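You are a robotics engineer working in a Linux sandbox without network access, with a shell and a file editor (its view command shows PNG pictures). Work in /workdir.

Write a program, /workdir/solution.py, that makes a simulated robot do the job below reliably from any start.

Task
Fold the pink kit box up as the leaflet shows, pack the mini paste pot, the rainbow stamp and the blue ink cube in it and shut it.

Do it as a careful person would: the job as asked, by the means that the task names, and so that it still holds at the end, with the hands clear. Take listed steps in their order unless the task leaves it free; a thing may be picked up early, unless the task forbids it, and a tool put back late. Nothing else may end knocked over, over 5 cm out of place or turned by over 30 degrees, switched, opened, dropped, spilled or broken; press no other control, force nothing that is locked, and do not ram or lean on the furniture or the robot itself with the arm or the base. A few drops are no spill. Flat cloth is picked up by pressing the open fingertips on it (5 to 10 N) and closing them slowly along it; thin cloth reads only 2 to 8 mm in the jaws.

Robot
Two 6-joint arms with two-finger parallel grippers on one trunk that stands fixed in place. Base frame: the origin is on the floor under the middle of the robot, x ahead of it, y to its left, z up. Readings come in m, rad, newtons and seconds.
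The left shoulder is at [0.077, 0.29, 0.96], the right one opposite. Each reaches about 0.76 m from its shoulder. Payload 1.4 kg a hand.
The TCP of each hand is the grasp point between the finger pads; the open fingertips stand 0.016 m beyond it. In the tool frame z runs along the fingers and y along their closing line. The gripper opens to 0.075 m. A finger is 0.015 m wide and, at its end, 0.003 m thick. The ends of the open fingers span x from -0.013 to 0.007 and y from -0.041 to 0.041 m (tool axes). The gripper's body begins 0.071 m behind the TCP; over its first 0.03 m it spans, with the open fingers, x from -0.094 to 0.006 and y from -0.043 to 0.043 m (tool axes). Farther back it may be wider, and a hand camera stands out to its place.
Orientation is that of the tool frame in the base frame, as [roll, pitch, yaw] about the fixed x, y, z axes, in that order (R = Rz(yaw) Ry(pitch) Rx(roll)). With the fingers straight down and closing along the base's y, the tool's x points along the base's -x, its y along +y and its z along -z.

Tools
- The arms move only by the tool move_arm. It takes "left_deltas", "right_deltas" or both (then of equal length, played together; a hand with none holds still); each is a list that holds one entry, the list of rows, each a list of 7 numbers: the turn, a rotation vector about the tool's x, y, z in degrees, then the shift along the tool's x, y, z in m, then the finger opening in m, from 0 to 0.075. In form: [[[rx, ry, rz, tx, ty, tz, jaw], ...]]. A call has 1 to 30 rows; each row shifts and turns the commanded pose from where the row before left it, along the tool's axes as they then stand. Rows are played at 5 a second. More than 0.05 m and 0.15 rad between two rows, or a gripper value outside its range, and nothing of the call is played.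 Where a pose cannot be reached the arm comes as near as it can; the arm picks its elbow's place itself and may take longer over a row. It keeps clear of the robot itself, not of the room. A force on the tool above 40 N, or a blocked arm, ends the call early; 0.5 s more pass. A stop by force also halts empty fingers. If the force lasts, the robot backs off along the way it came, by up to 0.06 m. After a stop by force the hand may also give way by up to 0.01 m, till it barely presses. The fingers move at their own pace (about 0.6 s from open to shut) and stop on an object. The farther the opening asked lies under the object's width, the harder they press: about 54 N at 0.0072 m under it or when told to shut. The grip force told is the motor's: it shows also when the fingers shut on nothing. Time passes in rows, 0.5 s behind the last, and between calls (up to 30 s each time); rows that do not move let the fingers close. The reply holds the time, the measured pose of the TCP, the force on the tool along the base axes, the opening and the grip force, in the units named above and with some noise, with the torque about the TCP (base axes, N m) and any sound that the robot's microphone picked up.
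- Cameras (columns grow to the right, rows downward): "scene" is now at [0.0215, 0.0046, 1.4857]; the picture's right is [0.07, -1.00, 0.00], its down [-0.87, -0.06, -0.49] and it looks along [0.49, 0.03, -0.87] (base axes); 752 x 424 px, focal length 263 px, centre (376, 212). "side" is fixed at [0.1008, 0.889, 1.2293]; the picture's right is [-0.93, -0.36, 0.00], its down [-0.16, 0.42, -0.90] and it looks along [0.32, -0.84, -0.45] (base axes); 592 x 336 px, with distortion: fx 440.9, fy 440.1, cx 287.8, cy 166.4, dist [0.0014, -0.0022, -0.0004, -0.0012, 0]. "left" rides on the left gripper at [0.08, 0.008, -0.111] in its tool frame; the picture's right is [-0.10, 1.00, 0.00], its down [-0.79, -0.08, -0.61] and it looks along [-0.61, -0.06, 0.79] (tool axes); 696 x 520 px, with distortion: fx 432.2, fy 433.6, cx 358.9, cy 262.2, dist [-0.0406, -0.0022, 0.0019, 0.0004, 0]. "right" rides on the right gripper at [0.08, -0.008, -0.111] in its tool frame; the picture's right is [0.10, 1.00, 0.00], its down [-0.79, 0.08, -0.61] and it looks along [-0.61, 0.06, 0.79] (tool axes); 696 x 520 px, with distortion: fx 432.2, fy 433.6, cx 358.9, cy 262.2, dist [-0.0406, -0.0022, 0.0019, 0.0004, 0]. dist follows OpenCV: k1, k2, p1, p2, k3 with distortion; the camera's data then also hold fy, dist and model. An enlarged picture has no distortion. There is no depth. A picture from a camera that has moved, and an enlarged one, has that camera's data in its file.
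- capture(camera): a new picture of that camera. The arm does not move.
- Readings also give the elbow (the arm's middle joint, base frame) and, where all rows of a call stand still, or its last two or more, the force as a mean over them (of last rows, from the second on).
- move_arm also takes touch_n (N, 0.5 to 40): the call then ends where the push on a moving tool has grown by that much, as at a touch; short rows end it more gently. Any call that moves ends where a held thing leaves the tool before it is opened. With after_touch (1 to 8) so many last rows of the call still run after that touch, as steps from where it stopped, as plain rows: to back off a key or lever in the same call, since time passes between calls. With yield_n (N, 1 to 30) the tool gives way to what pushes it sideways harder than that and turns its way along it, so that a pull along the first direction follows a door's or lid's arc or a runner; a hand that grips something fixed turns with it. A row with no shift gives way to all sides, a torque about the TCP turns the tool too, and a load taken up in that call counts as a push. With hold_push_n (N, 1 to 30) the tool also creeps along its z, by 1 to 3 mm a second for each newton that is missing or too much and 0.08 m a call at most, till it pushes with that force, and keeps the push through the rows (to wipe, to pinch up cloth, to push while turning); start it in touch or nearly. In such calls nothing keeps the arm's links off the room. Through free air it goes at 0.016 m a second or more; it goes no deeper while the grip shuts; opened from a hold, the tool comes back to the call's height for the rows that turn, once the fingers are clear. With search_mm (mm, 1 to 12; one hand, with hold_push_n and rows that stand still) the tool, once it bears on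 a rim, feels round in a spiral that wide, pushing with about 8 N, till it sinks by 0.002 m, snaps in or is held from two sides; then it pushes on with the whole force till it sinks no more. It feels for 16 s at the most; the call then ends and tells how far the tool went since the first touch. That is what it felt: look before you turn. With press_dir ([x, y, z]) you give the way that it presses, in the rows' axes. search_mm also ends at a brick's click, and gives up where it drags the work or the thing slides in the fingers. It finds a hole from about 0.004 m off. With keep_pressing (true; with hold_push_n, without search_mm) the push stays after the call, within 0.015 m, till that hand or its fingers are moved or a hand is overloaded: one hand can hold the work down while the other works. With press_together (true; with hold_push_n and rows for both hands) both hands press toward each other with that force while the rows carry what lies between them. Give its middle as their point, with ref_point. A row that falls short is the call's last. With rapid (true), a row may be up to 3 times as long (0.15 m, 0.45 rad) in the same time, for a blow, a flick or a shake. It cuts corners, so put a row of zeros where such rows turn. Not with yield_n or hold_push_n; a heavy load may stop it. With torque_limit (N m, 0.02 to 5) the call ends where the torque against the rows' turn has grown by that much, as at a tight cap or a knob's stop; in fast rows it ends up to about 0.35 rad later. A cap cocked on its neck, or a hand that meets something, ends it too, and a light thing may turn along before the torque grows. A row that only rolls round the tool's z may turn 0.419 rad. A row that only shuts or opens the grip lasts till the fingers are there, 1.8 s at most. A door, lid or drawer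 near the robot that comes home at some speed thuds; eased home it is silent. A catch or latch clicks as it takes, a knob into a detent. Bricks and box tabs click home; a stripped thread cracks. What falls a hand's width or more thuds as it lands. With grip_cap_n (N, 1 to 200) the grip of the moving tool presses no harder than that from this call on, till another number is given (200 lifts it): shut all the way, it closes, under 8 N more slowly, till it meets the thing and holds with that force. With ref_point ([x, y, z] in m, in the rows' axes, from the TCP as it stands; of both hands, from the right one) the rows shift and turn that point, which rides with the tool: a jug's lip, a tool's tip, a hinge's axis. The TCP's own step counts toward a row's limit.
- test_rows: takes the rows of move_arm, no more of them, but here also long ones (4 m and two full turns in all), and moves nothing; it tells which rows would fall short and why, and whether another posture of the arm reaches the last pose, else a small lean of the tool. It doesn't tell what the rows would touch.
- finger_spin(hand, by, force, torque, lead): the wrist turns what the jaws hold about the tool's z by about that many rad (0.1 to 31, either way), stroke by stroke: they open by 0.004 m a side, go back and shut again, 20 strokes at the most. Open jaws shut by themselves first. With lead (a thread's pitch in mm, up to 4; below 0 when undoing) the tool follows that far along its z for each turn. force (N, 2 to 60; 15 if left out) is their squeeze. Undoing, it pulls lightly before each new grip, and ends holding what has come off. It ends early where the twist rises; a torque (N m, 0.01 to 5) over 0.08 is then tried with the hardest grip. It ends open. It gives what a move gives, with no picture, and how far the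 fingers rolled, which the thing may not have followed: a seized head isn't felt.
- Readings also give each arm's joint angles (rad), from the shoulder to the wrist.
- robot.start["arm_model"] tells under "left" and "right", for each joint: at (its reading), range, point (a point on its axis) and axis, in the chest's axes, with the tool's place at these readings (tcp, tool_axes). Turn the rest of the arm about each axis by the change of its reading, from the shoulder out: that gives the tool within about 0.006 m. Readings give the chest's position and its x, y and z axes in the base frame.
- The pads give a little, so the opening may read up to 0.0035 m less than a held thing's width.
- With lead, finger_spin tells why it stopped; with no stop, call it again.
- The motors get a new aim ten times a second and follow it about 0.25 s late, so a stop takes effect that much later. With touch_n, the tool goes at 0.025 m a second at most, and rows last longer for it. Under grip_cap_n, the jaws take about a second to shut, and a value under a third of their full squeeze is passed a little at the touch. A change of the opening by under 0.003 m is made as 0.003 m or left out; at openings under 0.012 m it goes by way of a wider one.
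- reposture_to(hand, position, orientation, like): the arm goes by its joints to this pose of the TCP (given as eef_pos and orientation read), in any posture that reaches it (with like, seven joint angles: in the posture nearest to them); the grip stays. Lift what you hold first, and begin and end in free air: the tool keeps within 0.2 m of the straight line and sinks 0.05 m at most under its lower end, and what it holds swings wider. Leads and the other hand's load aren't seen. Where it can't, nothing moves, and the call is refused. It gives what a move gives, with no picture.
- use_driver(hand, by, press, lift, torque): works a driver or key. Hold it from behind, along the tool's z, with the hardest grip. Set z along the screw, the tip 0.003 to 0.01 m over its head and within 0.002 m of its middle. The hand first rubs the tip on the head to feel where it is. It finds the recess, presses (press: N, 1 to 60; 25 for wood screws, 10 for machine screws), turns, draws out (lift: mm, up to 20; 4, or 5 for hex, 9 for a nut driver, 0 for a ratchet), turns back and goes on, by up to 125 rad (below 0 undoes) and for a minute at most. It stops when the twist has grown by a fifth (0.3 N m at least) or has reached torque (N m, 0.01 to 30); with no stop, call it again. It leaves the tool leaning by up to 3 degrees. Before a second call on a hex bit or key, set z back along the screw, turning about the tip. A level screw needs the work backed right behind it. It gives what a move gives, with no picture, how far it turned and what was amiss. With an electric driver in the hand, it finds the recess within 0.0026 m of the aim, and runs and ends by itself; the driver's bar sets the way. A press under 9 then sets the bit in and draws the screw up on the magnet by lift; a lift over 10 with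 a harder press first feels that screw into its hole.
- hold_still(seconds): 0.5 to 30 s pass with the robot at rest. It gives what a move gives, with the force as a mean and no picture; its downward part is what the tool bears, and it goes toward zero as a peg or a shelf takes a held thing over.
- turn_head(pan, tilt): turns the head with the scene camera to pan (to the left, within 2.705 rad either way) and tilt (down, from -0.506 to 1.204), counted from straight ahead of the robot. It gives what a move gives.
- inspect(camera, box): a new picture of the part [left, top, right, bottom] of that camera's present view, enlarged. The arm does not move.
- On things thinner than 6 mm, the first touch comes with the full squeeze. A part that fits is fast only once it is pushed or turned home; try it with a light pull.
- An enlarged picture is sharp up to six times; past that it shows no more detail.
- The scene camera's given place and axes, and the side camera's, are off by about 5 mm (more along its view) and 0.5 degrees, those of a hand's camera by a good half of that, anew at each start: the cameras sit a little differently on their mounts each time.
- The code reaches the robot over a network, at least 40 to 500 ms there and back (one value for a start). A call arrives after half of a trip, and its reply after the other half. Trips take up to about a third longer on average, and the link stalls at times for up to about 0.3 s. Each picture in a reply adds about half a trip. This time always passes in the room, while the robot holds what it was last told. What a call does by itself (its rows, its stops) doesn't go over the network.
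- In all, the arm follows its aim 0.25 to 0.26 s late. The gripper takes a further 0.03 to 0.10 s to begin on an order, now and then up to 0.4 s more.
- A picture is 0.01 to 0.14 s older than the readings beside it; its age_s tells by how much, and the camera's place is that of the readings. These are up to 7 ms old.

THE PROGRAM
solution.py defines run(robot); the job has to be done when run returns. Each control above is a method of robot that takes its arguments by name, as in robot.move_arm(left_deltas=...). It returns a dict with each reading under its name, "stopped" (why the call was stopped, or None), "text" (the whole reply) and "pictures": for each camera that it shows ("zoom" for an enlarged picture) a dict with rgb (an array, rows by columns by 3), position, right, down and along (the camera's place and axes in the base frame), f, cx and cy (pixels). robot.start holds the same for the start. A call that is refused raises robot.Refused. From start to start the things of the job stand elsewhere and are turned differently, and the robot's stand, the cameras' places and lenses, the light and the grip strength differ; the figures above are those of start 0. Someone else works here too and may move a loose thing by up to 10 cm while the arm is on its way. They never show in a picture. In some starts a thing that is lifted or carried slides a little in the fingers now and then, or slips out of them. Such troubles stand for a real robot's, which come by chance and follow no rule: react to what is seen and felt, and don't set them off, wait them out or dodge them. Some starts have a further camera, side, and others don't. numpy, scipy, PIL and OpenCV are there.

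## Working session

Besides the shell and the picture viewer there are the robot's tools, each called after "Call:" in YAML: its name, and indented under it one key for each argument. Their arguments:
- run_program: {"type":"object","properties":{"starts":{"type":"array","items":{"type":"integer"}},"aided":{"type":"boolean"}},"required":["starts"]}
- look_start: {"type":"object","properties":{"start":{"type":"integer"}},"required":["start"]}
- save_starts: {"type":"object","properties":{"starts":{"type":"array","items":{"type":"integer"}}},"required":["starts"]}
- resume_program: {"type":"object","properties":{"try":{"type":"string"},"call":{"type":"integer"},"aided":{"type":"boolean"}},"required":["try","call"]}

Start 0 reads:
time_s: 0.0
left_eef_pos: [0.3068, 0.1326, 0.9872]
left_orientation: [-3.126, 0.005, 3.14]
left_force: [-0.4, -1.2, 0.4]
left_moment: [0.02, 0.0, 0.01]
left_finger_gap: 0.075
left_finger_force: 0.0
left_joint angles: [0.517, 0.23, 0.0, 1.538, 1.36, 1.56, 0.515]
left_elbow: [0.13, 0.2602, 1.2169]
right_eef_pos: [0.3084, -0.1263, 0.9516]
right_orientation: [3.129, 0.003, -3.136]
right_force: [-0.3, -0.2, -0.5]
right_moment: [-0.01, 0.01, 0.01]
right_finger_gap: 0.075
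right_finger_force: 0.1
right_joint angles: [0.532, 0.255, 0.0, 1.649, 1.227, 1.562, 0.527]
right_elbow: [0.1352, -0.256, 1.2149]
chest position: [-0.0, -0.0001, 0.96]
chest axes: [[1.0, 0.0, 0.0], [0.0, 1.0, 0.0], [0.0, 0.0, 1.0]]
head pan, tilt: [0.068, 1.058]
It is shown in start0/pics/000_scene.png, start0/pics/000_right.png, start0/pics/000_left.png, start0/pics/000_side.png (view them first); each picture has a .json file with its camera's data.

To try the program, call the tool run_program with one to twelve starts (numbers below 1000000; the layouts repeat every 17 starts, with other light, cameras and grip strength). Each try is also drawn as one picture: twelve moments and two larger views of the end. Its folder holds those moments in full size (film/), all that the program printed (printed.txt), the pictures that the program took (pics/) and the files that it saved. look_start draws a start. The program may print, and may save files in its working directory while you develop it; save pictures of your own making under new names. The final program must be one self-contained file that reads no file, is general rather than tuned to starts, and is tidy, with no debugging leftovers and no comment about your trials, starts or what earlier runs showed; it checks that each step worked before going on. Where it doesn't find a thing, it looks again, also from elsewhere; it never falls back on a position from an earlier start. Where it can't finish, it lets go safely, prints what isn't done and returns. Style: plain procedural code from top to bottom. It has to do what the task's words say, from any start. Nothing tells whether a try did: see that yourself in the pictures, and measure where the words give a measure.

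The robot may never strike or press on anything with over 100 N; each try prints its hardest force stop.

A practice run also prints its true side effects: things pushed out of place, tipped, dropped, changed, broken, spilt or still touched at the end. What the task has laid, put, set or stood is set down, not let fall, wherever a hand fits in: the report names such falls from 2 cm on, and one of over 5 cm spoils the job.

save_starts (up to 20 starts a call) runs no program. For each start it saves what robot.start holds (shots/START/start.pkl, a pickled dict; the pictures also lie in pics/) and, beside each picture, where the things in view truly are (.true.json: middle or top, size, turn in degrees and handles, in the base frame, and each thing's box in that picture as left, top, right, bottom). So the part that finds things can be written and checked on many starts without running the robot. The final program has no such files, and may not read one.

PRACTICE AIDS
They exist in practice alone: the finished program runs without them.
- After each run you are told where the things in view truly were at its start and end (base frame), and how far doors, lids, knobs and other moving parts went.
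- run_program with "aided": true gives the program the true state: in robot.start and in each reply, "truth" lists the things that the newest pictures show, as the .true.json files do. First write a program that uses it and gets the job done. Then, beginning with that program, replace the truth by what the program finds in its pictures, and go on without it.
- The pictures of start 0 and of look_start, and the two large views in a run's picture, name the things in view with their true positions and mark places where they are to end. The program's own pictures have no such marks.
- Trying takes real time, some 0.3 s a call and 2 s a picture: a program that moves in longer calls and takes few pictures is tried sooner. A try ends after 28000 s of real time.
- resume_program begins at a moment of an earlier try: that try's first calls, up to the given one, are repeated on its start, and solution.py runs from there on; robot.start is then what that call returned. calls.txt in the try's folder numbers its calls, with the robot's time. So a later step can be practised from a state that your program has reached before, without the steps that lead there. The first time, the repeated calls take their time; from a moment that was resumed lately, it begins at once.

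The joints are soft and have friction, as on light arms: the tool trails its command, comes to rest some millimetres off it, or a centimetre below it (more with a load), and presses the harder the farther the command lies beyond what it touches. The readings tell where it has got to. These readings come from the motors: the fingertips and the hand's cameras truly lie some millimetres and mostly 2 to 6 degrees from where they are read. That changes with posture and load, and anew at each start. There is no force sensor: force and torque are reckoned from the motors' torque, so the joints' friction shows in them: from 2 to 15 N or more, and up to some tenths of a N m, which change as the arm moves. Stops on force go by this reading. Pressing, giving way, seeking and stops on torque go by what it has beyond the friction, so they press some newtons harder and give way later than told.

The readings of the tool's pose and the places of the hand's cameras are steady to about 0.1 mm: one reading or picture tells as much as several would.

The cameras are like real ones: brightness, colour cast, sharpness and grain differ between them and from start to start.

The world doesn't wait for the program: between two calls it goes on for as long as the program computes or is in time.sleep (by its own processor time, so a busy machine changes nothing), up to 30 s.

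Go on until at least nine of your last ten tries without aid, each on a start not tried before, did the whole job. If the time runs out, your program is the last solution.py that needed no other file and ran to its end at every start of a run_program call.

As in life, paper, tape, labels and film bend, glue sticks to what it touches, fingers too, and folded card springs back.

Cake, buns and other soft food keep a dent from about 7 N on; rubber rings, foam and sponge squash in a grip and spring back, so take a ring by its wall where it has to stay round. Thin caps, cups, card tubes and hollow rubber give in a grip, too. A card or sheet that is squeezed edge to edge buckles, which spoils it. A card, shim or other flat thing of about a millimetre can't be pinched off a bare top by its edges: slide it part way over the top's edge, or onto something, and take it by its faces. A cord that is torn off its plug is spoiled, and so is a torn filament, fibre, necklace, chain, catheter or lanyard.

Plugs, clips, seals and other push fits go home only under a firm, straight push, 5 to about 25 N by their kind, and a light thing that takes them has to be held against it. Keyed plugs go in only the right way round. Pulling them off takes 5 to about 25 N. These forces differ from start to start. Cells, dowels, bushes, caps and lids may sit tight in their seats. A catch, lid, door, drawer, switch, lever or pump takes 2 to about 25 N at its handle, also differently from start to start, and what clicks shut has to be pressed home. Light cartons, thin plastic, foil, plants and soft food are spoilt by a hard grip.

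```bash
cd /workdir; ls -laR . | head -50; cat start0/pics/*.json; nproc; free -g; python3 -c "import numpy, scipy, cv2; print(numpy.__version__, scipy.__version__, cv2.__version__)"
```

```text
.:
total 16
drwxr-xr-x  4 agent agent 4096 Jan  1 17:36 .
drwxr-xr-x 22 root  root  4096 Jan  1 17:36 ..
drwxr-xr-x  2 agent agent 4096 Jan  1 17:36 pics
drwxr-xr-x  3 agent agent 4096 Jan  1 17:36 start0

./pics:
total 8
drwxr-xr-x 2 agent agent 4096 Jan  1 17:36 .
drwxr-xr-x 4 agent agent 4096 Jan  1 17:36 ..

./start0:
total 12
drwxr-xr-x 3 agent agent 4096 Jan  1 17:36 .
drwxr-xr-x 4 agent agent 4096 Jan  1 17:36 ..
drwxr-xr-x 2 agent agent 4096 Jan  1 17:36 pics

./start0/pics:
total 1908
drwxr-xr-x 2 agent agent   4096 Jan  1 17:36 .
drwxr-xr-x 3 agent agent   4096 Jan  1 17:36 ..
-rw-r--r-- 1 agent agent    277 Jan  1  1970 000_left.json
-rw-r--r-- 1 agent agent 588733 Jan  1  1970 000_left.png
-rw-r--r-- 1 agent agent    277 Jan  1  1970 000_right.json
-rw-r--r-- 1 agent agent 593421 Jan  1  1970 000_right.png
-rw-r--r-- 1 agent agent    197 Jan  1  1970 000_scene.json
-rw-r--r-- 1 agent agent 415983 Jan  1  1970 000_scene.png
-rw-r--r-- 1 agent agent    278 Jan  1  1970 000_side.json
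-rw-r--r-- 1 agent agent 327018 Jan  1  1970 000_side.png
{"position": [0.2263, 0.1422, 1.0982], "right": [0.099, 0.995, -0.0153], "down": [0.7825, -0.0683, 0.6188], "along": [0.6147, -0.0733, -0.7854], "f": 432.2, "cx": 358.9, "cy": 262.2, "fy": 433.6, "dist": [-0.0406, -0.0022, 0.0019, 0.0004, 0], "model": "radial", "age_s": 0.029}{"position": [0.2276, -0.1357, 1.0623], "right": [-0.1038, 0.9945, 0.0113], "down": [0.7836, 0.0748, 0.6168], "along": [0.6126, 0.0728, -0.787], "f": 432.2, "cx": 358.9, "cy": 262.2, "fy": 433.6, "dist": [-0.0406, -0.0022, 0.0019, 0.0004, 0], "model": "radial", "age_s": 0.024}{"position": [0.0215, 0.0046, 1.4857], "right": [0.0677, -0.9977, 0.0], "down": [-0.8696, -0.059, -0.4902], "along": [0.4891, 0.0332, -0.8716], "f": 263.2, "cx": 376.0, "cy": 212.0, "age_s": 0.045}{"position": [0.1008, 0.889, 1.2293], "right": [-0.9329, -0.3601, 0.0], "down": [-0.1604, 0.4156, -0.8953], "along": [0.3224, -0.8352, -0.4455], "f": 440.9, "cx": 287.8, "cy": 166.4, "fy": 440.1, "dist": [0.0014, -0.0022, -0.0004, -0.0012, 0], "model": "radial", "age_s": 0.038}2
               total        used        free      shared  buff/cache   available
Mem:               3           0           3           0           0           3
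Swap:              0           0           0
2.3.5 1.16.1 4.12.0
```

View /workdir/start0/pics/000_scene.png

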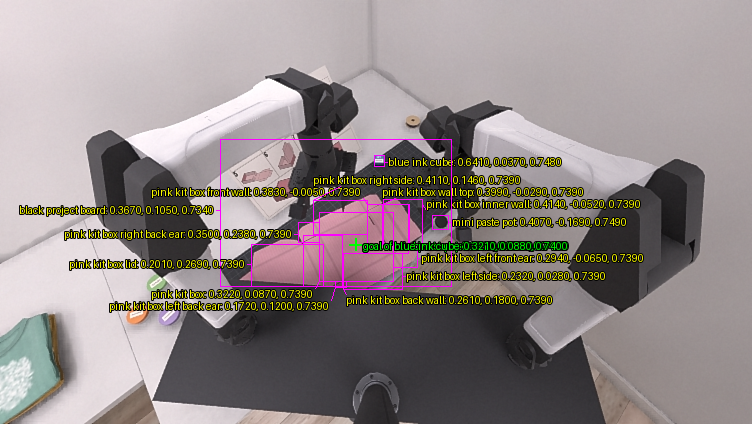

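View /workdir/start0/pics/000_right.png

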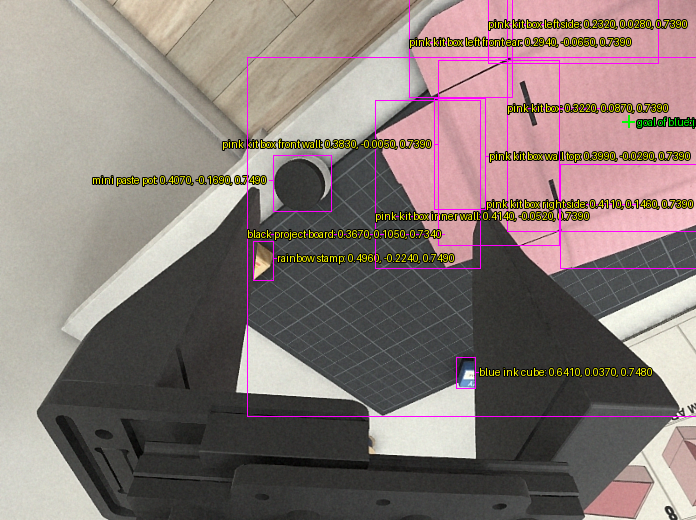

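View /workdir/start0/pics/000_left.png

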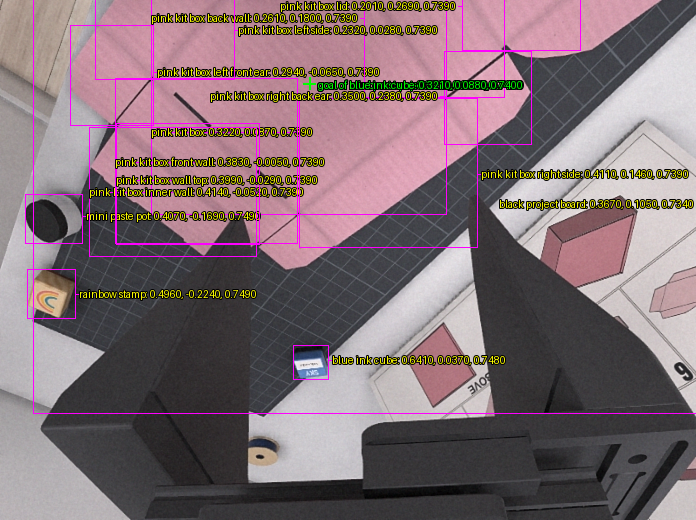

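View /workdir/start0/pics/000_side.png

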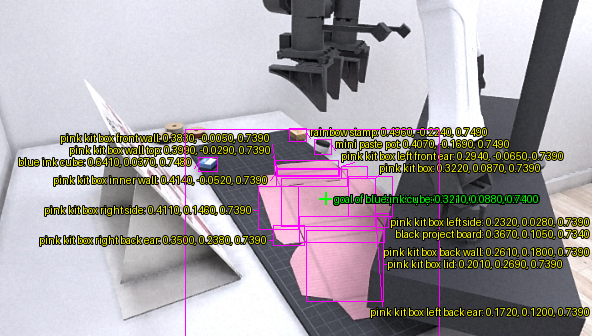

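Call:
save_starts:
  starts: [0,1,2,3,4,5,6,7,8,9,10,11,12,13,14,15,16]

```text
shots/0: start.pkl, pics/000_scene.true.json, pics/000_right.true.json, pics/000_left.true.json, pics/000_side.true.json
shots/1: start.pkl, pics/000_scene.true.json, pics/000_right.true.json, pics/000_left.true.json, pics/000_side.true.json
shots/2: start.pkl, pics/000_scene.true.json, pics/000_right.true.json, pics/000_left.true.json, pics/000_side.true.json
shots/3: start.pkl, pics/000_scene.true.json, pics/000_right.true.json, pics/000_left.true.json, pics/000_side.true.json
shots/4: start.pkl, pics/000_scene.true.json, pics/000_right.true.json, pics/000_left.true.json, pics/000_side.true.json
shots/5: start.pkl, pics/000_scene.true.json, pics/000_right.true.json, pics/000_left.true.json, pics/000_side.true.json
shots/6: start.pkl, pics/000_scene.true.json, pics/000_right.true.json, pics/000_left.true.json, pics/000_side.true.json
shots/7: start.pkl, pics/000_scene.true.json, pics/000_right.true.json, pics/000_left.true.json, pics/000_side.true.json
shots/8: start.pkl, pics/000_scene.true.json, pics/000_right.true.json, pics/000_left.true.json, pics/000_side.true.json
shots/9: start.pkl, pics/000_scene.true.json, pics/000_right.true.json, pics/000_left.true.json, pics/000_side.true.json
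shots/10: start.pkl, pics/000_scene.true.json, pics/000_right.true.json, pics/000_left.true.json, pics/000_side.true.json
shots/11: start.pkl, pics/000_scene.true.json, pics/000_right.true.json, pics/000_left.true.json, pics/000_side.true.json
shots/12: start.pkl, pics/000_scene.true.json, pics/000_right.true.json, pics/000_left.true.json, pics/000_side.true.json
shots/13: start.pkl, pics/000_scene.true.json, pics/000_right.true.json, pics/000_left.true.json, pics/000_side.true.json
shots/14: start.pkl, pics/000_scene.true.json, pics/000_right.true.json, pics/000_left.true.json, pics/000_side.true.json
shots/15: start.pkl, pics/000_scene.true.json, pics/000_right.true.json, pics/000_left.true.json, pics/000_side.true.json
shots/16: start.pkl, pics/000_scene.true.json, pics/000_right.true.json, pics/000_left.true.json, pics/000_side.true.json
```

```bash
cd /workdir; ls -R shots/0; cat shots/0/pics/000_scene.true.json; python3 -c "
import pickle
d=pickle.load(open('shots/0/start.pkl','rb'))
for k,v in d.items():
    if k=='pictures':
        for c,p in v.items():
            print(c,{a:(b if a!='rgb' else b.shape) for a,b in p.items()})
    else: print(k,':',v)
"
```

```text
shots/0:
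pics
start.pkl

shots/0/pics:
000_left.json
000_left.png
000_left.true.json
000_right.json
000_right.png
000_right.true.json
000_scene.json
000_scene.png
000_scene.true.json
000_side.json
000_side.png
000_side.true.json
{"time_s": 0.0, "things": [{"name": "pink kit box", "centre": [0.322, 0.087, 0.739], "size": [0.162, 0.169, 0.002], "yaw": 34.0, "tilt": 0, "foot_top_z": [0.738, 0.74], "box": [319, 212, 393, 281]}, {"name": "mini paste pot", "centre": [0.407, -0.169, 0.749], "size": [0.04, 0.04, 0.028], "yaw": -32.0, "tilt": 19, "foot_top_z": [0.728, 0.77], "box": [432, 215, 448, 229]}, {"name": "pink kit box inside", "top": [0.321, 0.088, 0.74], "size": [0.136, 0.136], "yaw": 34.0}, {"name": "rainbow stamp", "centre": [0.496, -0.224, 0.749], "size": [0.045, 0.035, 0.022], "yaw": 139.0, "tilt": 0, "foot_top_z": [0.738, 0.76]}, {"name": "blue ink cube", "centre": [0.641, 0.037, 0.748], "size": [0.035, 0.035, 0.02], "yaw": -88.0, "tilt": 0, "foot_top_z": [0.738, 0.758], "box": [374, 155, 384, 166]}, {"name": "pink kit box left front ear", "centre": [0.294, -0.065, 0.739], "handles": [[0.316, -0.078, 0.739]], "moves": "turns", "axis": [-0.83, -0.55, 0.0], "pivot": [0.278, -0.041, 0.739], "now": -0.0, "shut_open": [90.0, 0.0], "box": [393, 245, 417, 267]}, {"name": "pink kit box inner wall", "centre": [0.414, -0.052, 0.739], "handles": [[0.424, -0.067, 0.739]], "moves": "turns", "axis": [-0.83, -0.55, 0.0], "pivot": [0.4, -0.031, 0.739], "now": 0.0, "shut_open": [90.0, 0.0], "box": [383, 199, 422, 243]}, {"name": "pink kit box wall top", "centre": [0.399, -0.029, 0.739], "moves": "turns", "axis": [-0.83, -0.55, 0.0], "pivot": [0.397, -0.027, 0.739], "now": 0.0, "shut_open": [90.0, 0.0], "box": [382, 204, 409, 244]}, {"name": "pink kit box front wall", "centre": [0.383, -0.005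, 0.739], "moves": "turns", "axis": [-0.83, -0.55, 0.0], "pivot": [0.368, 0.017, 0.739], "now": -0.0, "shut_open": [90.0, 0.0], "box": [367, 204, 408, 253]}, {"name": "pink kit box back wall", "centre": [0.261, 0.18, 0.739], "moves": "turns", "axis": [0.83, 0.55, 0.0], "pivot": [0.275, 0.158, 0.739], "now": -0.0, "shut_open": [90.0, 0.0], "box": [303, 235, 342, 286]}, {"name": "black project board", "centre": [0.367, 0.105, 0.734], "size": [0.8, 0.32, 0.008], "yaw": -44.0, "tilt": 0, "foot_top_z": [0.73, 0.738], "box": [220, 139, 451, 286]}, {"name": "pink kit box right side", "centre": [0.411, 0.146, 0.739], "moves": "turns", "axis": [0.55, -0.83, 0.0], "pivot": [0.389, 0.132, 0.739], "now": -0.0, "shut_open": [90.0, 0.0], "box": [313, 200, 367, 234]}, {"name": "pink kit box right back ear", "centre": [0.35, 0.238, 0.739], "handles": [[0.335, 0.253, 0.739]], "moves": "turns", "axis": [0.83, 0.55, 0.0], "pivot": [0.366, 0.215, 0.739], "now": 0.0, "shut_open": [90.0, 0.0], "box": [298, 222, 319, 242]}, {"name": "pink kit box left side", "centre": [0.232, 0.028, 0.739], "moves": "turns", "axis": [-0.55, 0.83, 0.0], "pivot": [0.254, 0.042, 0.739], "now": -0.0, "shut_open": [90.0, 0.0], "box": [343, 253, 402, 289]}, {"name": "pink kit box left back ear", "centre": [0.172, 0.12, 0.739], "handles": [[0.169, 0.143, 0.739]], "moves": "turns", "axis": [0.83, 0.55, 0.0], "pivot": [0.187, 0.096, 0.739], "now": 0.0, "shut_open": [90.0, 0.0], "box": [335, 281, 346, 287]}, {"name": "pink kit box lid", "centre": [0.201, 0.269, 0.739], "moves": "turns", "axis": [0.83, 0.55, 0.0], "pivot": [0.246, 0.201, 0.739], "now": 0.0, "shut_open": [90.0, 0.0], "box": [251, 244, 323, 286]}]}stopped : None
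text : time_s: 0.0
left_eef_pos: [0.3068, 0.1326, 0.9872]
left_orientation: [-3.126, 0.005, 3.14]
left_force: [-0.4, -1.2, 0.4]
left_moment: [0.02, 0.0, 0.01]
left_finger_gap: 0.075
left_finger_force: 0.0
left_joint angles: [0.517, 0.23, 0.0, 1.538, 1.36, 1.56, 0.515]
left_elbow: [0.13, 0.2602, 1.2169]
right_eef_pos: [0.3084, -0.1263, 0.9516]
right_orientation: [3.129, 0.003, -3.136]
right_force: [-0.3, -0.2, -0.5]
right_moment: [-0.01, 0.01, 0.01]
right_finger_gap: 0.075
right_finger_force: 0.1
right_joint angles: [0.532, 0.255, 0.0, 1.649, 1.227, 1.562, 0.527]
right_elbow: [0.1352, -0.256, 1.2149]
chest position: [-0.0, -0.0001, 0.96]
chest axes: [[1.0, 0.0, 0.0], [0.0, 1.0, 0.0], [0.0, 0.0, 1.0]]
head pan, tilt: [0.068, 1.058]
time_s : 0.0
left_eef_pos : [0.3068, 0.1326, 0.9872]
left_orientation : [-3.126, 0.005, 3.14]
left_force : [-0.4, -1.2, 0.4]
left_moment : [0.02, 0.0, 0.01]
left_finger_gap : 0.075
left_finger_force : 0.0
left_joint angles : [0.517, 0.23, 0.0, 1.538, 1.36, 1.56, 0.515]
left_elbow : [0.13, 0.2602, 1.2169]
right_eef_pos : [0.3084, -0.1263, 0.9516]
right_orientation : [3.129, 0.003, -3.136]
right_force : [-0.3, -0.2, -0.5]
right_moment : [-0.01, 0.01, 0.01]
right_finger_gap : 0.075
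right_finger_force : 0.1
right_joint angles : [0.532, 0.255, 0.0, 1.649, 1.227, 1.562, 0.527]
right_elbow : [0.1352, -0.256, 1.2149]
chest position : [-0.0, -0.0001, 0.96]
chest axes : [[1.0, 0.0, 0.0], [0.0, 1.0, 0.0], [0.0, 0.0, 1.0]]
head pan, tilt : [0.068, 1.058]
scene {'position': array([0.0215, 0.0046, 1.4857]), 'right': array([ 0.0677, -0.9977,  0.    ]), 'down': array([-0.8696, -0.059 , -0.4902]), 'along': array([ 0.4891,  0.0332, -0.8716]), 'f': 263.2, 'cx': 376.0, 'cy': 212.0, 'age_s': 0.045, 'rgb': (424, 752, 3)}
right {'position': array([ 0.2276, -0.1357,  1.0623]), 'right': array([-0.1038,  0.9945,  0.0113]), 'down': array([0.7836, 0.0748, 0.6168]), 'along': array([ 0.6126,  0.0728, -0.787 ]), 'f': 432.2, 'cx': 358.9, 'cy': 262.2, 'fy': 433.6, 'dist': array([-0.0406, -0.0022,  0.0019,  0.0004,  0.    ]), 'model': 'radial', 'age_s': 0.024, 'rgb': (520, 696, 3)}
left {'position': array([0.2263, 0.1422, 1.0982]), 'right': array([ 0.099 ,  0.995 , -0.0153]), 'down': array([ 0.7825, -0.0683,  0.6188]), 'along': array([ 0.6147, -0.0733, -0.7854]), 'f': 432.2, 'cx': 358.9, 'cy': 262.2, 'fy': 433.6, 'dist': array([-0.0406, -0.0022,  0.0019,  0.0004,  0.    ]), 'model': 'radial', 'age_s': 0.029, 'rgb': (520, 696, 3)}
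side {'position': array([0.1008, 0.889 , 1.2293]), 'right': array([-0.9329, -0.3601,  0.    ]), 'down': array([-0.1604,  0.4156, -0.8953]), 'along': array([ 0.3224, -0.8352, -0.4455]), 'f': 440.9, 'cx': 287.8, 'cy': 166.4, 'fy': 440.1, 'dist': array([ 0.0014, -0.0022, -0.0004, -0.0012,  0.    ]), 'model': 'radial', 'age_s': 0.038, 'rgb': (336, 592, 3)}
arm_model : {'left': {'at': [0.51749, 0.23091, 0.0, 1.53746, 1.36048, 1.56067, 0.51487], 'range': [[-2.58309, 3.01942], [-1.53589, 2.05949], [0.0, 0.0], [0.03491, 3.05433], [-1.53589, 1.53589], [0.03491, 3.10669], [-2.05949, 2.05949]], 'point': [[0.06, 0.3, -0.0409], [0.0774, 0.2901, 0.0], [0.0774, 0.2901, 0.0], [0.1299, 0.2602, 0.257], [0.3489, 0.1355, 0.2677], [0.3841, 0.1156, 0.1942], [0.3499, 0.1346, 0.1584]], 'axis': [[0.0, 0.0, -1.0], [0.4946, 0.8691, 0.0], [0.0, 0.0, 0.0], [0.4946, 0.8691, 0.0], [0.4946, 0.8691, 0.0], [0.869, -0.4946, 0.0127], [-0.006, 0.0151, 0.9999]], 'slides': [False, False, False, False, False, False, False], 'tcp': [0.3067, 0.1327, 0.0272], 'tool_axes': [[-1.0, 0.0025, -0.006], [0.0026, 0.9999, -0.0151], [0.006, -0.0151, -0.9999]]}, 'right': {'at': [0.53215, 0.25517, 0.0, 1.64864, 1.22784, 1.56155, 0.52674], 'range': [[-2.58309, 3.01942], [-1.53589, 2.05949], [0.0, 0.0], [0.03491, 3.05433], [-1.53589, 1.53589], [0.03491, 3.10669], [-2.05949, 2.05949]], 'point': [[0.06, -0.3, -0.0409], [0.0772, -0.2898, 0.0], [0.0772, -0.2898, 0.0], [0.1347, -0.256, 0.2554], [0.3511, -0.1286, 0.232], [0.3858, -0.1082, 0.1584], [0.3519, -0.1278, 0.1228]], 'axis': [[0.0, 0.0, 1.0], [-0.5074, 0.8617, 0.0], [0.0, 0.0, 0.0], [-0.5074, 0.8617, 0.0], [-0.5074, 0.8617, 0.0], [-0.8617, -0.5074, -0.01], [0.0039, 0.013, -0.9999]], 'slides': [False, False, False, False, False, False, False], 'tcp': [0.3084, -0.1263, -0.0084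], 'tool_axes': [[-1.0, -0.0054, -0.004], [-0.0055, 0.9999, 0.013], [0.0039, 0.013, -0.9999]]}}
```

```bash
cd /workdir; cat > alltruth.py <<'E'
import json,glob,sys
for s in range(17):
    th={}
    for f in glob.glob(f'shots/{s}/pics/*.true.json'):
        for t in json.load(open(f))['things']:
            th.setdefault(t['name'],t)
    print('== start',s, sorted(glob.glob(f'shots/{s}/pics/*.png')).__len__())
    for n,t in th.items():
        if 'moves' in t and s>1: continue
        print('  ',n,{k:v for k,v in t.items() if k not in('name','box')})
E
python3 alltruth.py
python3 -c "
from PIL import Image
ims=[Image.open(f'shots/{s}/pics/000_scene.png') for s in range(17)]
for k in range(3):
    W=Image.new('RGB',(752*2,424*3))
    for i,im in enumerate(ims[k*6:k*6+6]): W.paste(im,((i%2)*752,(i//2)*424))
    W.save(f'/tmp/sc{k}.png')
"
```

```text
== start 0 4
   pink kit box {'centre': [0.322, 0.087, 0.739], 'size': [0.162, 0.169, 0.002], 'yaw': 34.0, 'tilt': 0, 'foot_top_z': [0.738, 0.74]}
   mini paste pot {'centre': [0.407, -0.169, 0.749], 'size': [0.04, 0.04, 0.028], 'yaw': -32.0, 'tilt': 19, 'foot_top_z': [0.728, 0.77]}
   pink kit box inside {'top': [0.321, 0.088, 0.74], 'size': [0.136, 0.136], 'yaw': 34.0}
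   rainbow stamp {'centre': [0.496, -0.224, 0.749], 'size': [0.045, 0.035, 0.022], 'yaw': 139.0, 'tilt': 0, 'foot_top_z': [0.738, 0.76]}
   blue ink cube {'centre': [0.641, 0.037, 0.748], 'size': [0.035, 0.035, 0.02], 'yaw': -88.0, 'tilt': 0, 'foot_top_z': [0.738, 0.758]}
   pink kit box left front ear {'centre': [0.294, -0.065, 0.739], 'handles': [[0.316, -0.078, 0.739]], 'moves': 'turns', 'axis': [-0.83, -0.55, 0.0], 'pivot': [0.278, -0.041, 0.739], 'now': -0.0, 'shut_open': [90.0, 0.0]}
   pink kit box inner wall {'centre': [0.414, -0.052, 0.739], 'handles': [[0.424, -0.067, 0.739]], 'moves': 'turns', 'axis': [-0.83, -0.55, 0.0], 'pivot': [0.4, -0.031, 0.739], 'now': 0.0, 'shut_open': [90.0, 0.0]}
   pink kit box wall top {'centre': [0.399, -0.029, 0.739], 'moves': 'turns', 'axis': [-0.83, -0.55, 0.0], 'pivot': [0.397, -0.027, 0.739], 'now': 0.0, 'shut_open': [90.0, 0.0]}
   pink kit box front wall {'centre': [0.383, -0.005, 0.739], 'moves': 'turns', 'axis': [-0.83, -0.55, 0.0], 'pivot': [0.368, 0.017, 0.739], 'now': -0.0, 'shut_open': [90.0, 0.0]}
   pink kit box back wall {'centre': [0.261, 0.18, 0.739], 'moves': 'turns', 'axis': [0.83, 0.55, 0.0], 'pivot': [0.275, 0.158, 0.739], 'now': -0.0, 'shut_open': [90.0, 0.0]}
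   black project board {'centre': [0.367, 0.105, 0.734], 'size': [0.8, 0.32, 0.008], 'yaw': -44.0, 'tilt': 0, 'foot_top_z': [0.73, 0.738]}
   pink kit box right side {'centre': [0.411, 0.146, 0.739], 'moves': 'turns', 'axis': [0.55, -0.83, 0.0], 'pivot': [0.389, 0.132, 0.739], 'now': -0.0, 'shut_open': [90.0, 0.0]}
   pink kit box right back ear {'centre': [0.35, 0.238, 0.739], 'handles': [[0.335, 0.253, 0.739]], 'moves': 'turns', 'axis': [0.83, 0.55, 0.0], 'pivot': [0.366, 0.215, 0.739], 'now': 0.0, 'shut_open': [90.0, 0.0]}
   pink kit box left side {'centre': [0.232, 0.028, 0.739], 'moves': 'turns', 'axis': [-0.55, 0.83, 0.0], 'pivot': [0.254, 0.042, 0.739], 'now': -0.0, 'shut_open': [90.0, 0.0]}
   pink kit box left back ear {'centre': [0.172, 0.12, 0.739], 'handles': [[0.169, 0.143, 0.739]], 'moves': 'turns', 'axis': [0.83, 0.55, 0.0], 'pivot': [0.187, 0.096, 0.739], 'now': 0.0, 'shut_open': [90.0, 0.0]}
   pink kit box lid {'centre': [0.201, 0.269, 0.739], 'moves': 'turns', 'axis': [0.83, 0.55, 0.0], 'pivot': [0.246, 0.201, 0.739], 'now': 0.0, 'shut_open': [90.0, 0.0]}
== start 1 4
   pink kit box {'centre': [0.367, 0.16, 0.739], 'size': [0.162, 0.169, 0.002], 'yaw': -1.0, 'tilt': 0, 'foot_top_z': [0.738, 0.74]}
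   mini paste pot {'centre': [0.436, -0.162, 0.752], 'size': [0.04, 0.04, 0.028], 'yaw': 92.0, 'tilt': 0, 'foot_top_z': [0.738, 0.766]}
   pink kit box inside {'top': [0.367, 0.161, 0.74], 'size': [0.136, 0.136], 'yaw': -1.0}
   rainbow stamp {'centre': [0.365, -0.167, 0.749], 'size': [0.045, 0.035, 0.022], 'yaw': -100.0, 'tilt': 0, 'foot_top_z': [0.738, 0.76]}
   blue ink cube {'centre': [0.226, -0.164, 0.748], 'size': [0.035, 0.035, 0.02], 'yaw': -133.0, 'tilt': 0, 'foot_top_z': [0.738, 0.758]}
   pink kit box front wall {'centre': [0.366, 0.049, 0.739], 'moves': 'turns', 'axis': [-1.0, 0.01, 0.0], 'pivot': [0.366, 0.075, 0.739], 'now': -0.0, 'shut_open': [90.0, 0.0]}
   pink kit box left front ear {'centre': [0.259, 0.049, 0.739], 'handles': [[0.27, 0.026, 0.739]], 'moves': 'turns', 'axis': [-1.0, 0.01, 0.0], 'pivot': [0.259, 0.079, 0.739], 'now': -0.0, 'shut_open': [90.0, 0.0]}
   pink kit box left side {'centre': [0.26, 0.161, 0.739], 'moves': 'turns', 'axis': [0.01, 1.0, 0.0], 'pivot': [0.286, 0.161, 0.739], 'now': -0.0, 'shut_open': [90.0, 0.0]}
   pink kit box wall top {'centre': [0.366, 0.021, 0.739], 'moves': 'turns', 'axis': [-1.0, 0.01, 0.0], 'pivot': [0.366, 0.023, 0.739], 'now': -0.0, 'shut_open': [90.0, 0.0]}
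   black project board {'centre': [0.373, 0.171, 0.734], 'size': [0.8, 0.32, 0.008], 'yaw': -91.0, 'tilt': 0, 'foot_top_z': [0.73, 0.738]}
   pink kit box inner wall {'centre': [0.366, -0.007, 0.739], 'handles': [[0.365, -0.025, 0.739]], 'moves': 'turns', 'axis': [-1.0, 0.01, 0.0], 'pivot': [0.366, 0.018, 0.739], 'now': -0.0, 'shut_open': [90.0, 0.0]}
   pink kit box right front ear {'centre': [0.473, 0.047, 0.739], 'handles': [[0.468, 0.024, 0.739]], 'moves': 'turns', 'axis': [-1.0, 0.01, 0.0], 'pivot': [0.474, 0.076, 0.739], 'now': -0.0, 'shut_open': [90.0, 0.0]}
   pink kit box right side {'centre': [0.475, 0.158, 0.739], 'moves': 'turns', 'axis': [-0.01, -1.0, 0.0], 'pivot': [0.448, 0.159, 0.739], 'now': -0.0, 'shut_open': [90.0, 0.0]}
   pink kit box back wall {'centre': [0.369, 0.27, 0.739], 'moves': 'turns', 'axis': [1.0, -0.01, 0.0], 'pivot': [0.368, 0.244, 0.739], 'now': -0.0, 'shut_open': [90.0, 0.0]}
   pink kit box left back ear {'centre': [0.262, 0.271, 0.739], 'handles': [[0.273, 0.292, 0.739]], 'moves': 'turns', 'axis': [1.0, -0.01, 0.0], 'pivot': [0.261, 0.243, 0.739], 'now': 0.0, 'shut_open': [90.0, 0.0]}
   pink kit box right back ear {'centre': [0.475, 0.268, 0.739], 'handles': [[0.471, 0.29, 0.739]], 'moves': 'turns', 'axis': [1.0, -0.01, 0.0], 'pivot': [0.476, 0.241, 0.739], 'now': 0.0, 'shut_open': [90.0, 0.0]}
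== start 2 4
   pink kit box {'centre': [0.35, 0.104, 0.739], 'size': [0.162, 0.169, 0.002], 'yaw': 47.0, 'tilt': 0, 'foot_top_z': [0.738, 0.74]}
   mini paste pot {'centre': [0.586, 0.061, 0.752], 'size': [0.04, 0.04, 0.028], 'yaw': -40.0, 'tilt': 0, 'foot_top_z': [0.738, 0.766]}
   pink kit box inside {'top': [0.349, 0.105, 0.74], 'size': [0.136, 0.136], 'yaw': 47.0}
   rainbow stamp {'centre': [0.41, -0.118, 0.749], 'size': [0.045, 0.035, 0.022], 'yaw': 60.0, 'tilt': 0, 'foot_top_z': [0.738, 0.76]}
   blue ink cube {'centre': [0.599, -0.055, 0.748], 'size': [0.035, 0.035, 0.02], 'yaw': 25.0, 'tilt': 0, 'foot_top_z': [0.738, 0.758]}
   black project board {'centre': [0.345, 0.115, 0.734], 'size': [0.8, 0.32, 0.008], 'yaw': -43.0, 'tilt': 0, 'foot_top_z': [0.73, 0.738]}
== start 3 4
   pink kit box {'centre': [0.316, 0.126, 0.739], 'size': [0.162, 0.169, 0.002], 'yaw': 47.0, 'tilt': 0, 'foot_top_z': [0.738, 0.74]}
   mini paste pot {'centre': [0.592, 0.071, 0.752], 'size': [0.04, 0.04, 0.028], 'yaw': 122.0, 'tilt': 0, 'foot_top_z': [0.738, 0.766]}
   pink kit box inside {'top': [0.315, 0.126, 0.74], 'size': [0.136, 0.136], 'yaw': 47.0}
   rainbow stamp {'centre': [0.503, -0.172, 0.749], 'size': [0.045, 0.035, 0.022], 'yaw': -53.0, 'tilt': 0, 'foot_top_z': [0.738, 0.76]}
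   blue ink cube {'centre': [0.369, -0.13, 0.748], 'size': [0.035, 0.035, 0.02], 'yaw': -122.0, 'tilt': 0, 'foot_top_z': [0.738, 0.758]}
   black project board {'centre': [0.311, 0.137, 0.734], 'size': [0.8, 0.32, 0.008], 'yaw': -43.0, 'tilt': 0, 'foot_top_z': [0.73, 0.738]}
== start 4 4
   pink kit box {'centre': [0.399, 0.065, 0.739], 'size': [0.162, 0.169, 0.002], 'yaw': 45.0, 'tilt': 0, 'foot_top_z': [0.738, 0.74]}
   mini paste pot {'centre': [0.537, -0.179, 0.752], 'size': [0.04, 0.04, 0.028], 'yaw': 156.0, 'tilt': 0, 'foot_top_z': [0.738, 0.766]}
   pink kit box inside {'top': [0.398, 0.066, 0.74], 'size': [0.136, 0.136], 'yaw': 45.0}
   rainbow stamp {'centre': [0.441, -0.163, 0.749], 'size': [0.045, 0.035, 0.022], 'yaw': 101.0, 'tilt': 0, 'foot_top_z': [0.738, 0.76]}
   blue ink cube {'centre': [0.679, -0.023, 0.748], 'size': [0.035, 0.035, 0.02], 'yaw': 138.0, 'tilt': 0, 'foot_top_z': [0.738, 0.758]}
   black project board {'centre': [0.395, 0.077, 0.734], 'size': [0.8, 0.32, 0.008], 'yaw': -45.0, 'tilt': 0, 'foot_top_z': [0.73, 0.738]}
== start 5 4
   pink kit box {'centre': [0.432, 0.108, 0.739], 'size': [0.162, 0.169, 0.002], 'yaw': 0.0, 'tilt': 0, 'foot_top_z': [0.738, 0.74]}
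   mini paste pot {'centre': [0.266, -0.178, 0.749], 'size': [0.04, 0.04, 0.028], 'yaw': -130.0, 'tilt': 18, 'foot_top_z': [0.727, 0.771]}
   pink kit box inside {'top': [0.432, 0.11, 0.74], 'size': [0.136, 0.136], 'yaw': 0.0}
   rainbow stamp {'centre': [0.534, -0.234, 0.749], 'size': [0.045, 0.035, 0.022], 'yaw': 17.0, 'tilt': 0, 'foot_top_z': [0.738, 0.76]}
   blue ink cube {'centre': [0.327, -0.089, 0.748], 'size': [0.035, 0.035, 0.02], 'yaw': 0.0, 'tilt': 0, 'foot_top_z': [0.738, 0.758]}
   black project board {'centre': [0.437, 0.12, 0.734], 'size': [0.8, 0.32, 0.008], 'yaw': -90.0, 'tilt': 0, 'foot_top_z': [0.73, 0.738]}
== start 6 4
   pink kit box {'centre': [0.473, 0.143, 0.739], 'size': [0.162, 0.169, 0.002], 'yaw': 0.0, 'tilt': 0, 'foot_top_z': [0.738, 0.74]}
   mini paste pot {'centre': [0.476, -0.183, 0.752], 'size': [0.04, 0.04, 0.028], 'yaw': -13.0, 'tilt': 0, 'foot_top_z': [0.738, 0.766]}
   pink kit box inside {'top': [0.474, 0.145, 0.74], 'size': [0.136, 0.136], 'yaw': 0.0}
   rainbow stamp {'centre': [0.497, -0.093, 0.749], 'size': [0.045, 0.035, 0.022], 'yaw': 71.0, 'tilt': 0, 'foot_top_z': [0.738, 0.76]}
   blue ink cube {'centre': [0.606, -0.189, 0.748], 'size': [0.035, 0.035, 0.02], 'yaw': 113.0, 'tilt': 0, 'foot_top_z': [0.738, 0.758]}
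   black project board {'centre': [0.479, 0.155, 0.734], 'size': [0.8, 0.32, 0.008], 'yaw': -90.0, 'tilt': 0, 'foot_top_z': [0.73, 0.738]}
== start 7 4
   pink kit box {'centre': [0.363, 0.152, 0.739], 'size': [0.162, 0.169, 0.002], 'yaw': -4.0, 'tilt': 0, 'foot_top_z': [0.738, 0.74]}
   mini paste pot {'centre': [0.282, -0.278, 0.752], 'size': [0.04, 0.04, 0.028], 'yaw': -75.0, 'tilt': 0, 'foot_top_z': [0.738, 0.766]}
   pink kit box inside {'top': [0.363, 0.153, 0.74], 'size': [0.136, 0.136], 'yaw': -4.0}
   rainbow stamp {'centre': [0.345, -0.205, 0.749], 'size': [0.045, 0.035, 0.022], 'yaw': 107.0, 'tilt': 0, 'foot_top_z': [0.738, 0.76]}
   blue ink cube {'centre': [0.22, -0.165, 0.745], 'size': [0.035, 0.035, 0.02], 'yaw': -40.0, 'tilt': 13, 'foot_top_z': [0.73, 0.761]}
   black project board {'centre': [0.385, 0.106, 0.734], 'size': [0.8, 0.32, 0.008], 'yaw': -89.0, 'tilt': 0, 'foot_top_z': [0.73, 0.738]}
   red ribbon reel {'centre': [0.5, -0.37, 0.739], 'size': [0.056, 0.056, 0.018], 'yaw': -90.0, 'tilt': 0, 'foot_top_z': [0.73, 0.748]}
== start 8 4
   pink kit box {'centre': [0.353, 0.126, 0.739], 'size': [0.162, 0.169, 0.002], 'yaw': 2.0, 'tilt': 0, 'foot_top_z': [0.738, 0.74]}
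   mini paste pot {'centre': [0.311, -0.266, 0.752], 'size': [0.04, 0.04, 0.028], 'yaw': -171.0, 'tilt': 0, 'foot_top_z': [0.738, 0.766]}
   pink kit box inside {'top': [0.353, 0.127, 0.74], 'size': [0.136, 0.136], 'yaw': 2.0}
   rainbow stamp {'centre': [0.412, -0.153, 0.749], 'size': [0.045, 0.035, 0.022], 'yaw': 85.0, 'tilt': 0, 'foot_top_z': [0.738, 0.76]}
   blue ink cube {'centre': [0.52, -0.101, 0.748], 'size': [0.035, 0.035, 0.02], 'yaw': -49.0, 'tilt': 0, 'foot_top_z': [0.738, 0.758]}
   black project board {'centre': [0.38, 0.102, 0.734], 'size': [0.8, 0.32, 0.008], 'yaw': -89.0, 'tilt': 0, 'foot_top_z': [0.73, 0.738]}
== start 9 4
   pink kit box {'centre': [0.376, 0.114, 0.739], 'size': [0.162, 0.169, 0.002], 'yaw': -3.0, 'tilt': 0, 'foot_top_z': [0.738, 0.74]}
   mini paste pot {'centre': [0.548, -0.171, 0.749], 'size': [0.04, 0.04, 0.028], 'yaw': 123.0, 'tilt': 19, 'foot_top_z': [0.727, 0.772]}
   pink kit box inside {'top': [0.376, 0.115, 0.74], 'size': [0.136, 0.136], 'yaw': -3.0}
   rainbow stamp {'centre': [0.556, -0.242, 0.745], 'size': [0.045, 0.035, 0.022], 'yaw': -72.0, 'tilt': 13, 'foot_top_z': [0.729, 0.762]}
   blue ink cube {'centre': [0.275, -0.291, 0.748], 'size': [0.035, 0.035, 0.02], 'yaw': 90.0, 'tilt': 0, 'foot_top_z': [0.738, 0.758]}
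   black project board {'centre': [0.37, 0.075, 0.734], 'size': [0.8, 0.32, 0.008], 'yaw': -88.0, 'tilt': 0, 'foot_top_z': [0.73, 0.738]}
   red ribbon reel {'centre': [0.5, -0.42, 0.739], 'size': [0.056, 0.056, 0.018], 'yaw': -90.0, 'tilt': 0, 'foot_top_z': [0.73, 0.748]}
== start 10 4
   pink kit box {'centre': [0.334, 0.187, 0.739], 'size': [0.162, 0.169, 0.002], 'yaw': 41.0, 'tilt': 0, 'foot_top_z': [0.738, 0.74]}
   mini paste pot {'centre': [0.543, 0.072, 0.752], 'size': [0.04, 0.04, 0.028], 'yaw': 113.0, 'tilt': 0, 'foot_top_z': [0.738, 0.766]}
   pink kit box inside {'top': [0.333, 0.188, 0.74], 'size': [0.136, 0.136], 'yaw': 41.0}
   rainbow stamp {'centre': [0.428, -0.126, 0.748], 'size': [0.045, 0.035, 0.022], 'yaw': -180.0, 'tilt': 16, 'foot_top_z': [0.729, 0.766]}
   blue ink cube {'centre': [0.587, -0.085, 0.748], 'size': [0.035, 0.035, 0.02], 'yaw': 172.0, 'tilt': 0, 'foot_top_z': [0.738, 0.758]}
   black project board {'centre': [0.388, 0.151, 0.734], 'size': [0.8, 0.32, 0.008], 'yaw': -45.0, 'tilt': 0, 'foot_top_z': [0.73, 0.738]}
== start 11 4
   pink kit box {'centre': [0.469, 0.011, 0.739], 'size': [0.162, 0.169, 0.002], 'yaw': 2.0, 'tilt': 0, 'foot_top_z': [0.738, 0.74]}
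   mini paste pot {'centre': [0.448, -0.245, 0.752], 'size': [0.04, 0.04, 0.028], 'yaw': -18.0, 'tilt': 0, 'foot_top_z': [0.738, 0.766]}
   pink kit box inside {'top': [0.469, 0.012, 0.74], 'size': [0.136, 0.136], 'yaw': 2.0}
   rainbow stamp {'centre': [0.382, -0.318, 0.749], 'size': [0.045, 0.035, 0.022], 'yaw': 5.0, 'tilt': 0, 'foot_top_z': [0.738, 0.76]}
   blue ink cube {'centre': [0.657, -0.296, 0.746], 'size': [0.035, 0.035, 0.02], 'yaw': 145.0, 'tilt': 14, 'foot_top_z': [0.73, 0.761]}
   black project board {'centre': [0.474, 0.023, 0.734], 'size': [0.8, 0.32, 0.008], 'yaw': -88.0, 'tilt': 0, 'foot_top_z': [0.73, 0.738]}
== start 12 4
   pink kit box {'centre': [0.413, 0.103, 0.739], 'size': [0.162, 0.169, 0.002], 'yaw': 1.0, 'tilt': 0, 'foot_top_z': [0.738, 0.74]}
   mini paste pot {'centre': [0.65, -0.176, 0.748], 'size': [0.04, 0.04, 0.028], 'yaw': -10.0, 'tilt': 15, 'foot_top_z': [0.729, 0.768]}
   pink kit box inside {'top': [0.413, 0.104, 0.74], 'size': [0.136, 0.136], 'yaw': 1.0}
   rainbow stamp {'centre': [0.574, -0.135, 0.749], 'size': [0.045, 0.035, 0.022], 'yaw': 14.0, 'tilt': 0, 'foot_top_z': [0.738, 0.76]}
   blue ink cube {'centre': [0.323, -0.214, 0.748], 'size': [0.035, 0.035, 0.02], 'yaw': -120.0, 'tilt': 0, 'foot_top_z': [0.738, 0.758]}
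   black project board {'centre': [0.471, 0.091, 0.734], 'size': [0.8, 0.32, 0.008], 'yaw': -89.0, 'tilt': 0, 'foot_top_z': [0.73, 0.738]}
== start 13 4
   pink kit box {'centre': [0.353, 0.19, 0.739], 'size': [0.162, 0.169, 0.002], 'yaw': 44.0, 'tilt': 0, 'foot_top_z': [0.738, 0.74]}
   mini paste pot {'centre': [0.584, -0.044, 0.752], 'size': [0.04, 0.04, 0.028], 'yaw': -1.0, 'tilt': 0, 'foot_top_z': [0.738, 0.766]}
   pink kit box inside {'top': [0.352, 0.191, 0.74], 'size': [0.136, 0.136], 'yaw': 44.0}
   rainbow stamp {'centre': [0.49, -0.004, 0.749], 'size': [0.045, 0.035, 0.022], 'yaw': 138.0, 'tilt': 0, 'foot_top_z': [0.738, 0.76]}
   blue ink cube {'centre': [0.39, -0.069, 0.748], 'size': [0.035, 0.035, 0.02], 'yaw': -17.0, 'tilt': 0, 'foot_top_z': [0.738, 0.758]}
   black project board {'centre': [0.349, 0.202, 0.734], 'size': [0.8, 0.32, 0.008], 'yaw': -46.0, 'tilt': 0, 'foot_top_z': [0.73, 0.738]}
== start 14 4
   pink kit box {'centre': [0.305, 0.149, 0.739], 'size': [0.162, 0.169, 0.002], 'yaw': 47.0, 'tilt': 0, 'foot_top_z': [0.738, 0.74]}
   mini paste pot {'centre': [0.38, -0.117, 0.752], 'size': [0.04, 0.04, 0.028], 'yaw': 37.0, 'tilt': 0, 'foot_top_z': [0.738, 0.766]}
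   pink kit box inside {'top': [0.304, 0.15, 0.74], 'size': [0.136, 0.136], 'yaw': 47.0}
   rainbow stamp {'centre': [0.571, -0.079, 0.749], 'size': [0.045, 0.035, 0.022], 'yaw': -131.0, 'tilt': 0, 'foot_top_z': [0.738, 0.76]}
   blue ink cube {'centre': [0.611, 0.099, 0.746], 'size': [0.035, 0.035, 0.02], 'yaw': 66.0, 'tilt': 17, 'foot_top_z': [0.73, 0.762]}
   black project board {'centre': [0.3, 0.161, 0.734], 'size': [0.8, 0.32, 0.008], 'yaw': -43.0, 'tilt': 0, 'foot_top_z': [0.73, 0.738]}
== start 15 4
   pink kit box {'centre': [0.423, 0.161, 0.739], 'size': [0.162, 0.169, 0.002], 'yaw': -2.0, 'tilt': 0, 'foot_top_z': [0.738, 0.74]}
   mini paste pot {'centre': [0.526, -0.204, 0.752], 'size': [0.04, 0.04, 0.028], 'yaw': -79.0, 'tilt': 0, 'foot_top_z': [0.738, 0.766]}
   pink kit box inside {'top': [0.423, 0.162, 0.74], 'size': [0.136, 0.136], 'yaw': -2.0}
   rainbow stamp {'centre': [0.582, -0.141, 0.747], 'size': [0.045, 0.035, 0.022], 'yaw': 49.0, 'tilt': 16, 'foot_top_z': [0.729, 0.766]}
   blue ink cube {'centre': [0.287, -0.193, 0.748], 'size': [0.035, 0.035, 0.02], 'yaw': -24.0, 'tilt': 0, 'foot_top_z': [0.738, 0.758]}
   black project board {'centre': [0.428, 0.172, 0.734], 'size': [0.8, 0.32, 0.008], 'yaw': -92.0, 'tilt': 0, 'foot_top_z': [0.73, 0.738]}
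== start 16 4
   pink kit box {'centre': [0.348, 0.092, 0.739], 'size': [0.162, 0.169, 0.002], 'yaw': 44.0, 'tilt': 0, 'foot_top_z': [0.738, 0.74]}
   mini paste pot {'centre': [0.38, -0.145, 0.752], 'size': [0.04, 0.04, 0.028], 'yaw': 137.0, 'tilt': 0, 'foot_top_z': [0.738, 0.766]}
   pink kit box inside {'top': [0.347, 0.093, 0.74], 'size': [0.136, 0.136], 'yaw': 44.0}
   rainbow stamp {'centre': [0.579, 0.051, 0.749], 'size': [0.045, 0.035, 0.022], 'yaw': 80.0, 'tilt': 0, 'foot_top_z': [0.738, 0.76]}
   blue ink cube {'centre': [0.633, -0.044, 0.748], 'size': [0.035, 0.035, 0.02], 'yaw': -134.0, 'tilt': 0, 'foot_top_z': [0.738, 0.758]}
   black project board {'centre': [0.344, 0.104, 0.734], 'size': [0.8, 0.32, 0.008], 'yaw': -46.0, 'tilt': 0, 'foot_top_z': [0.73, 0.738]}
```

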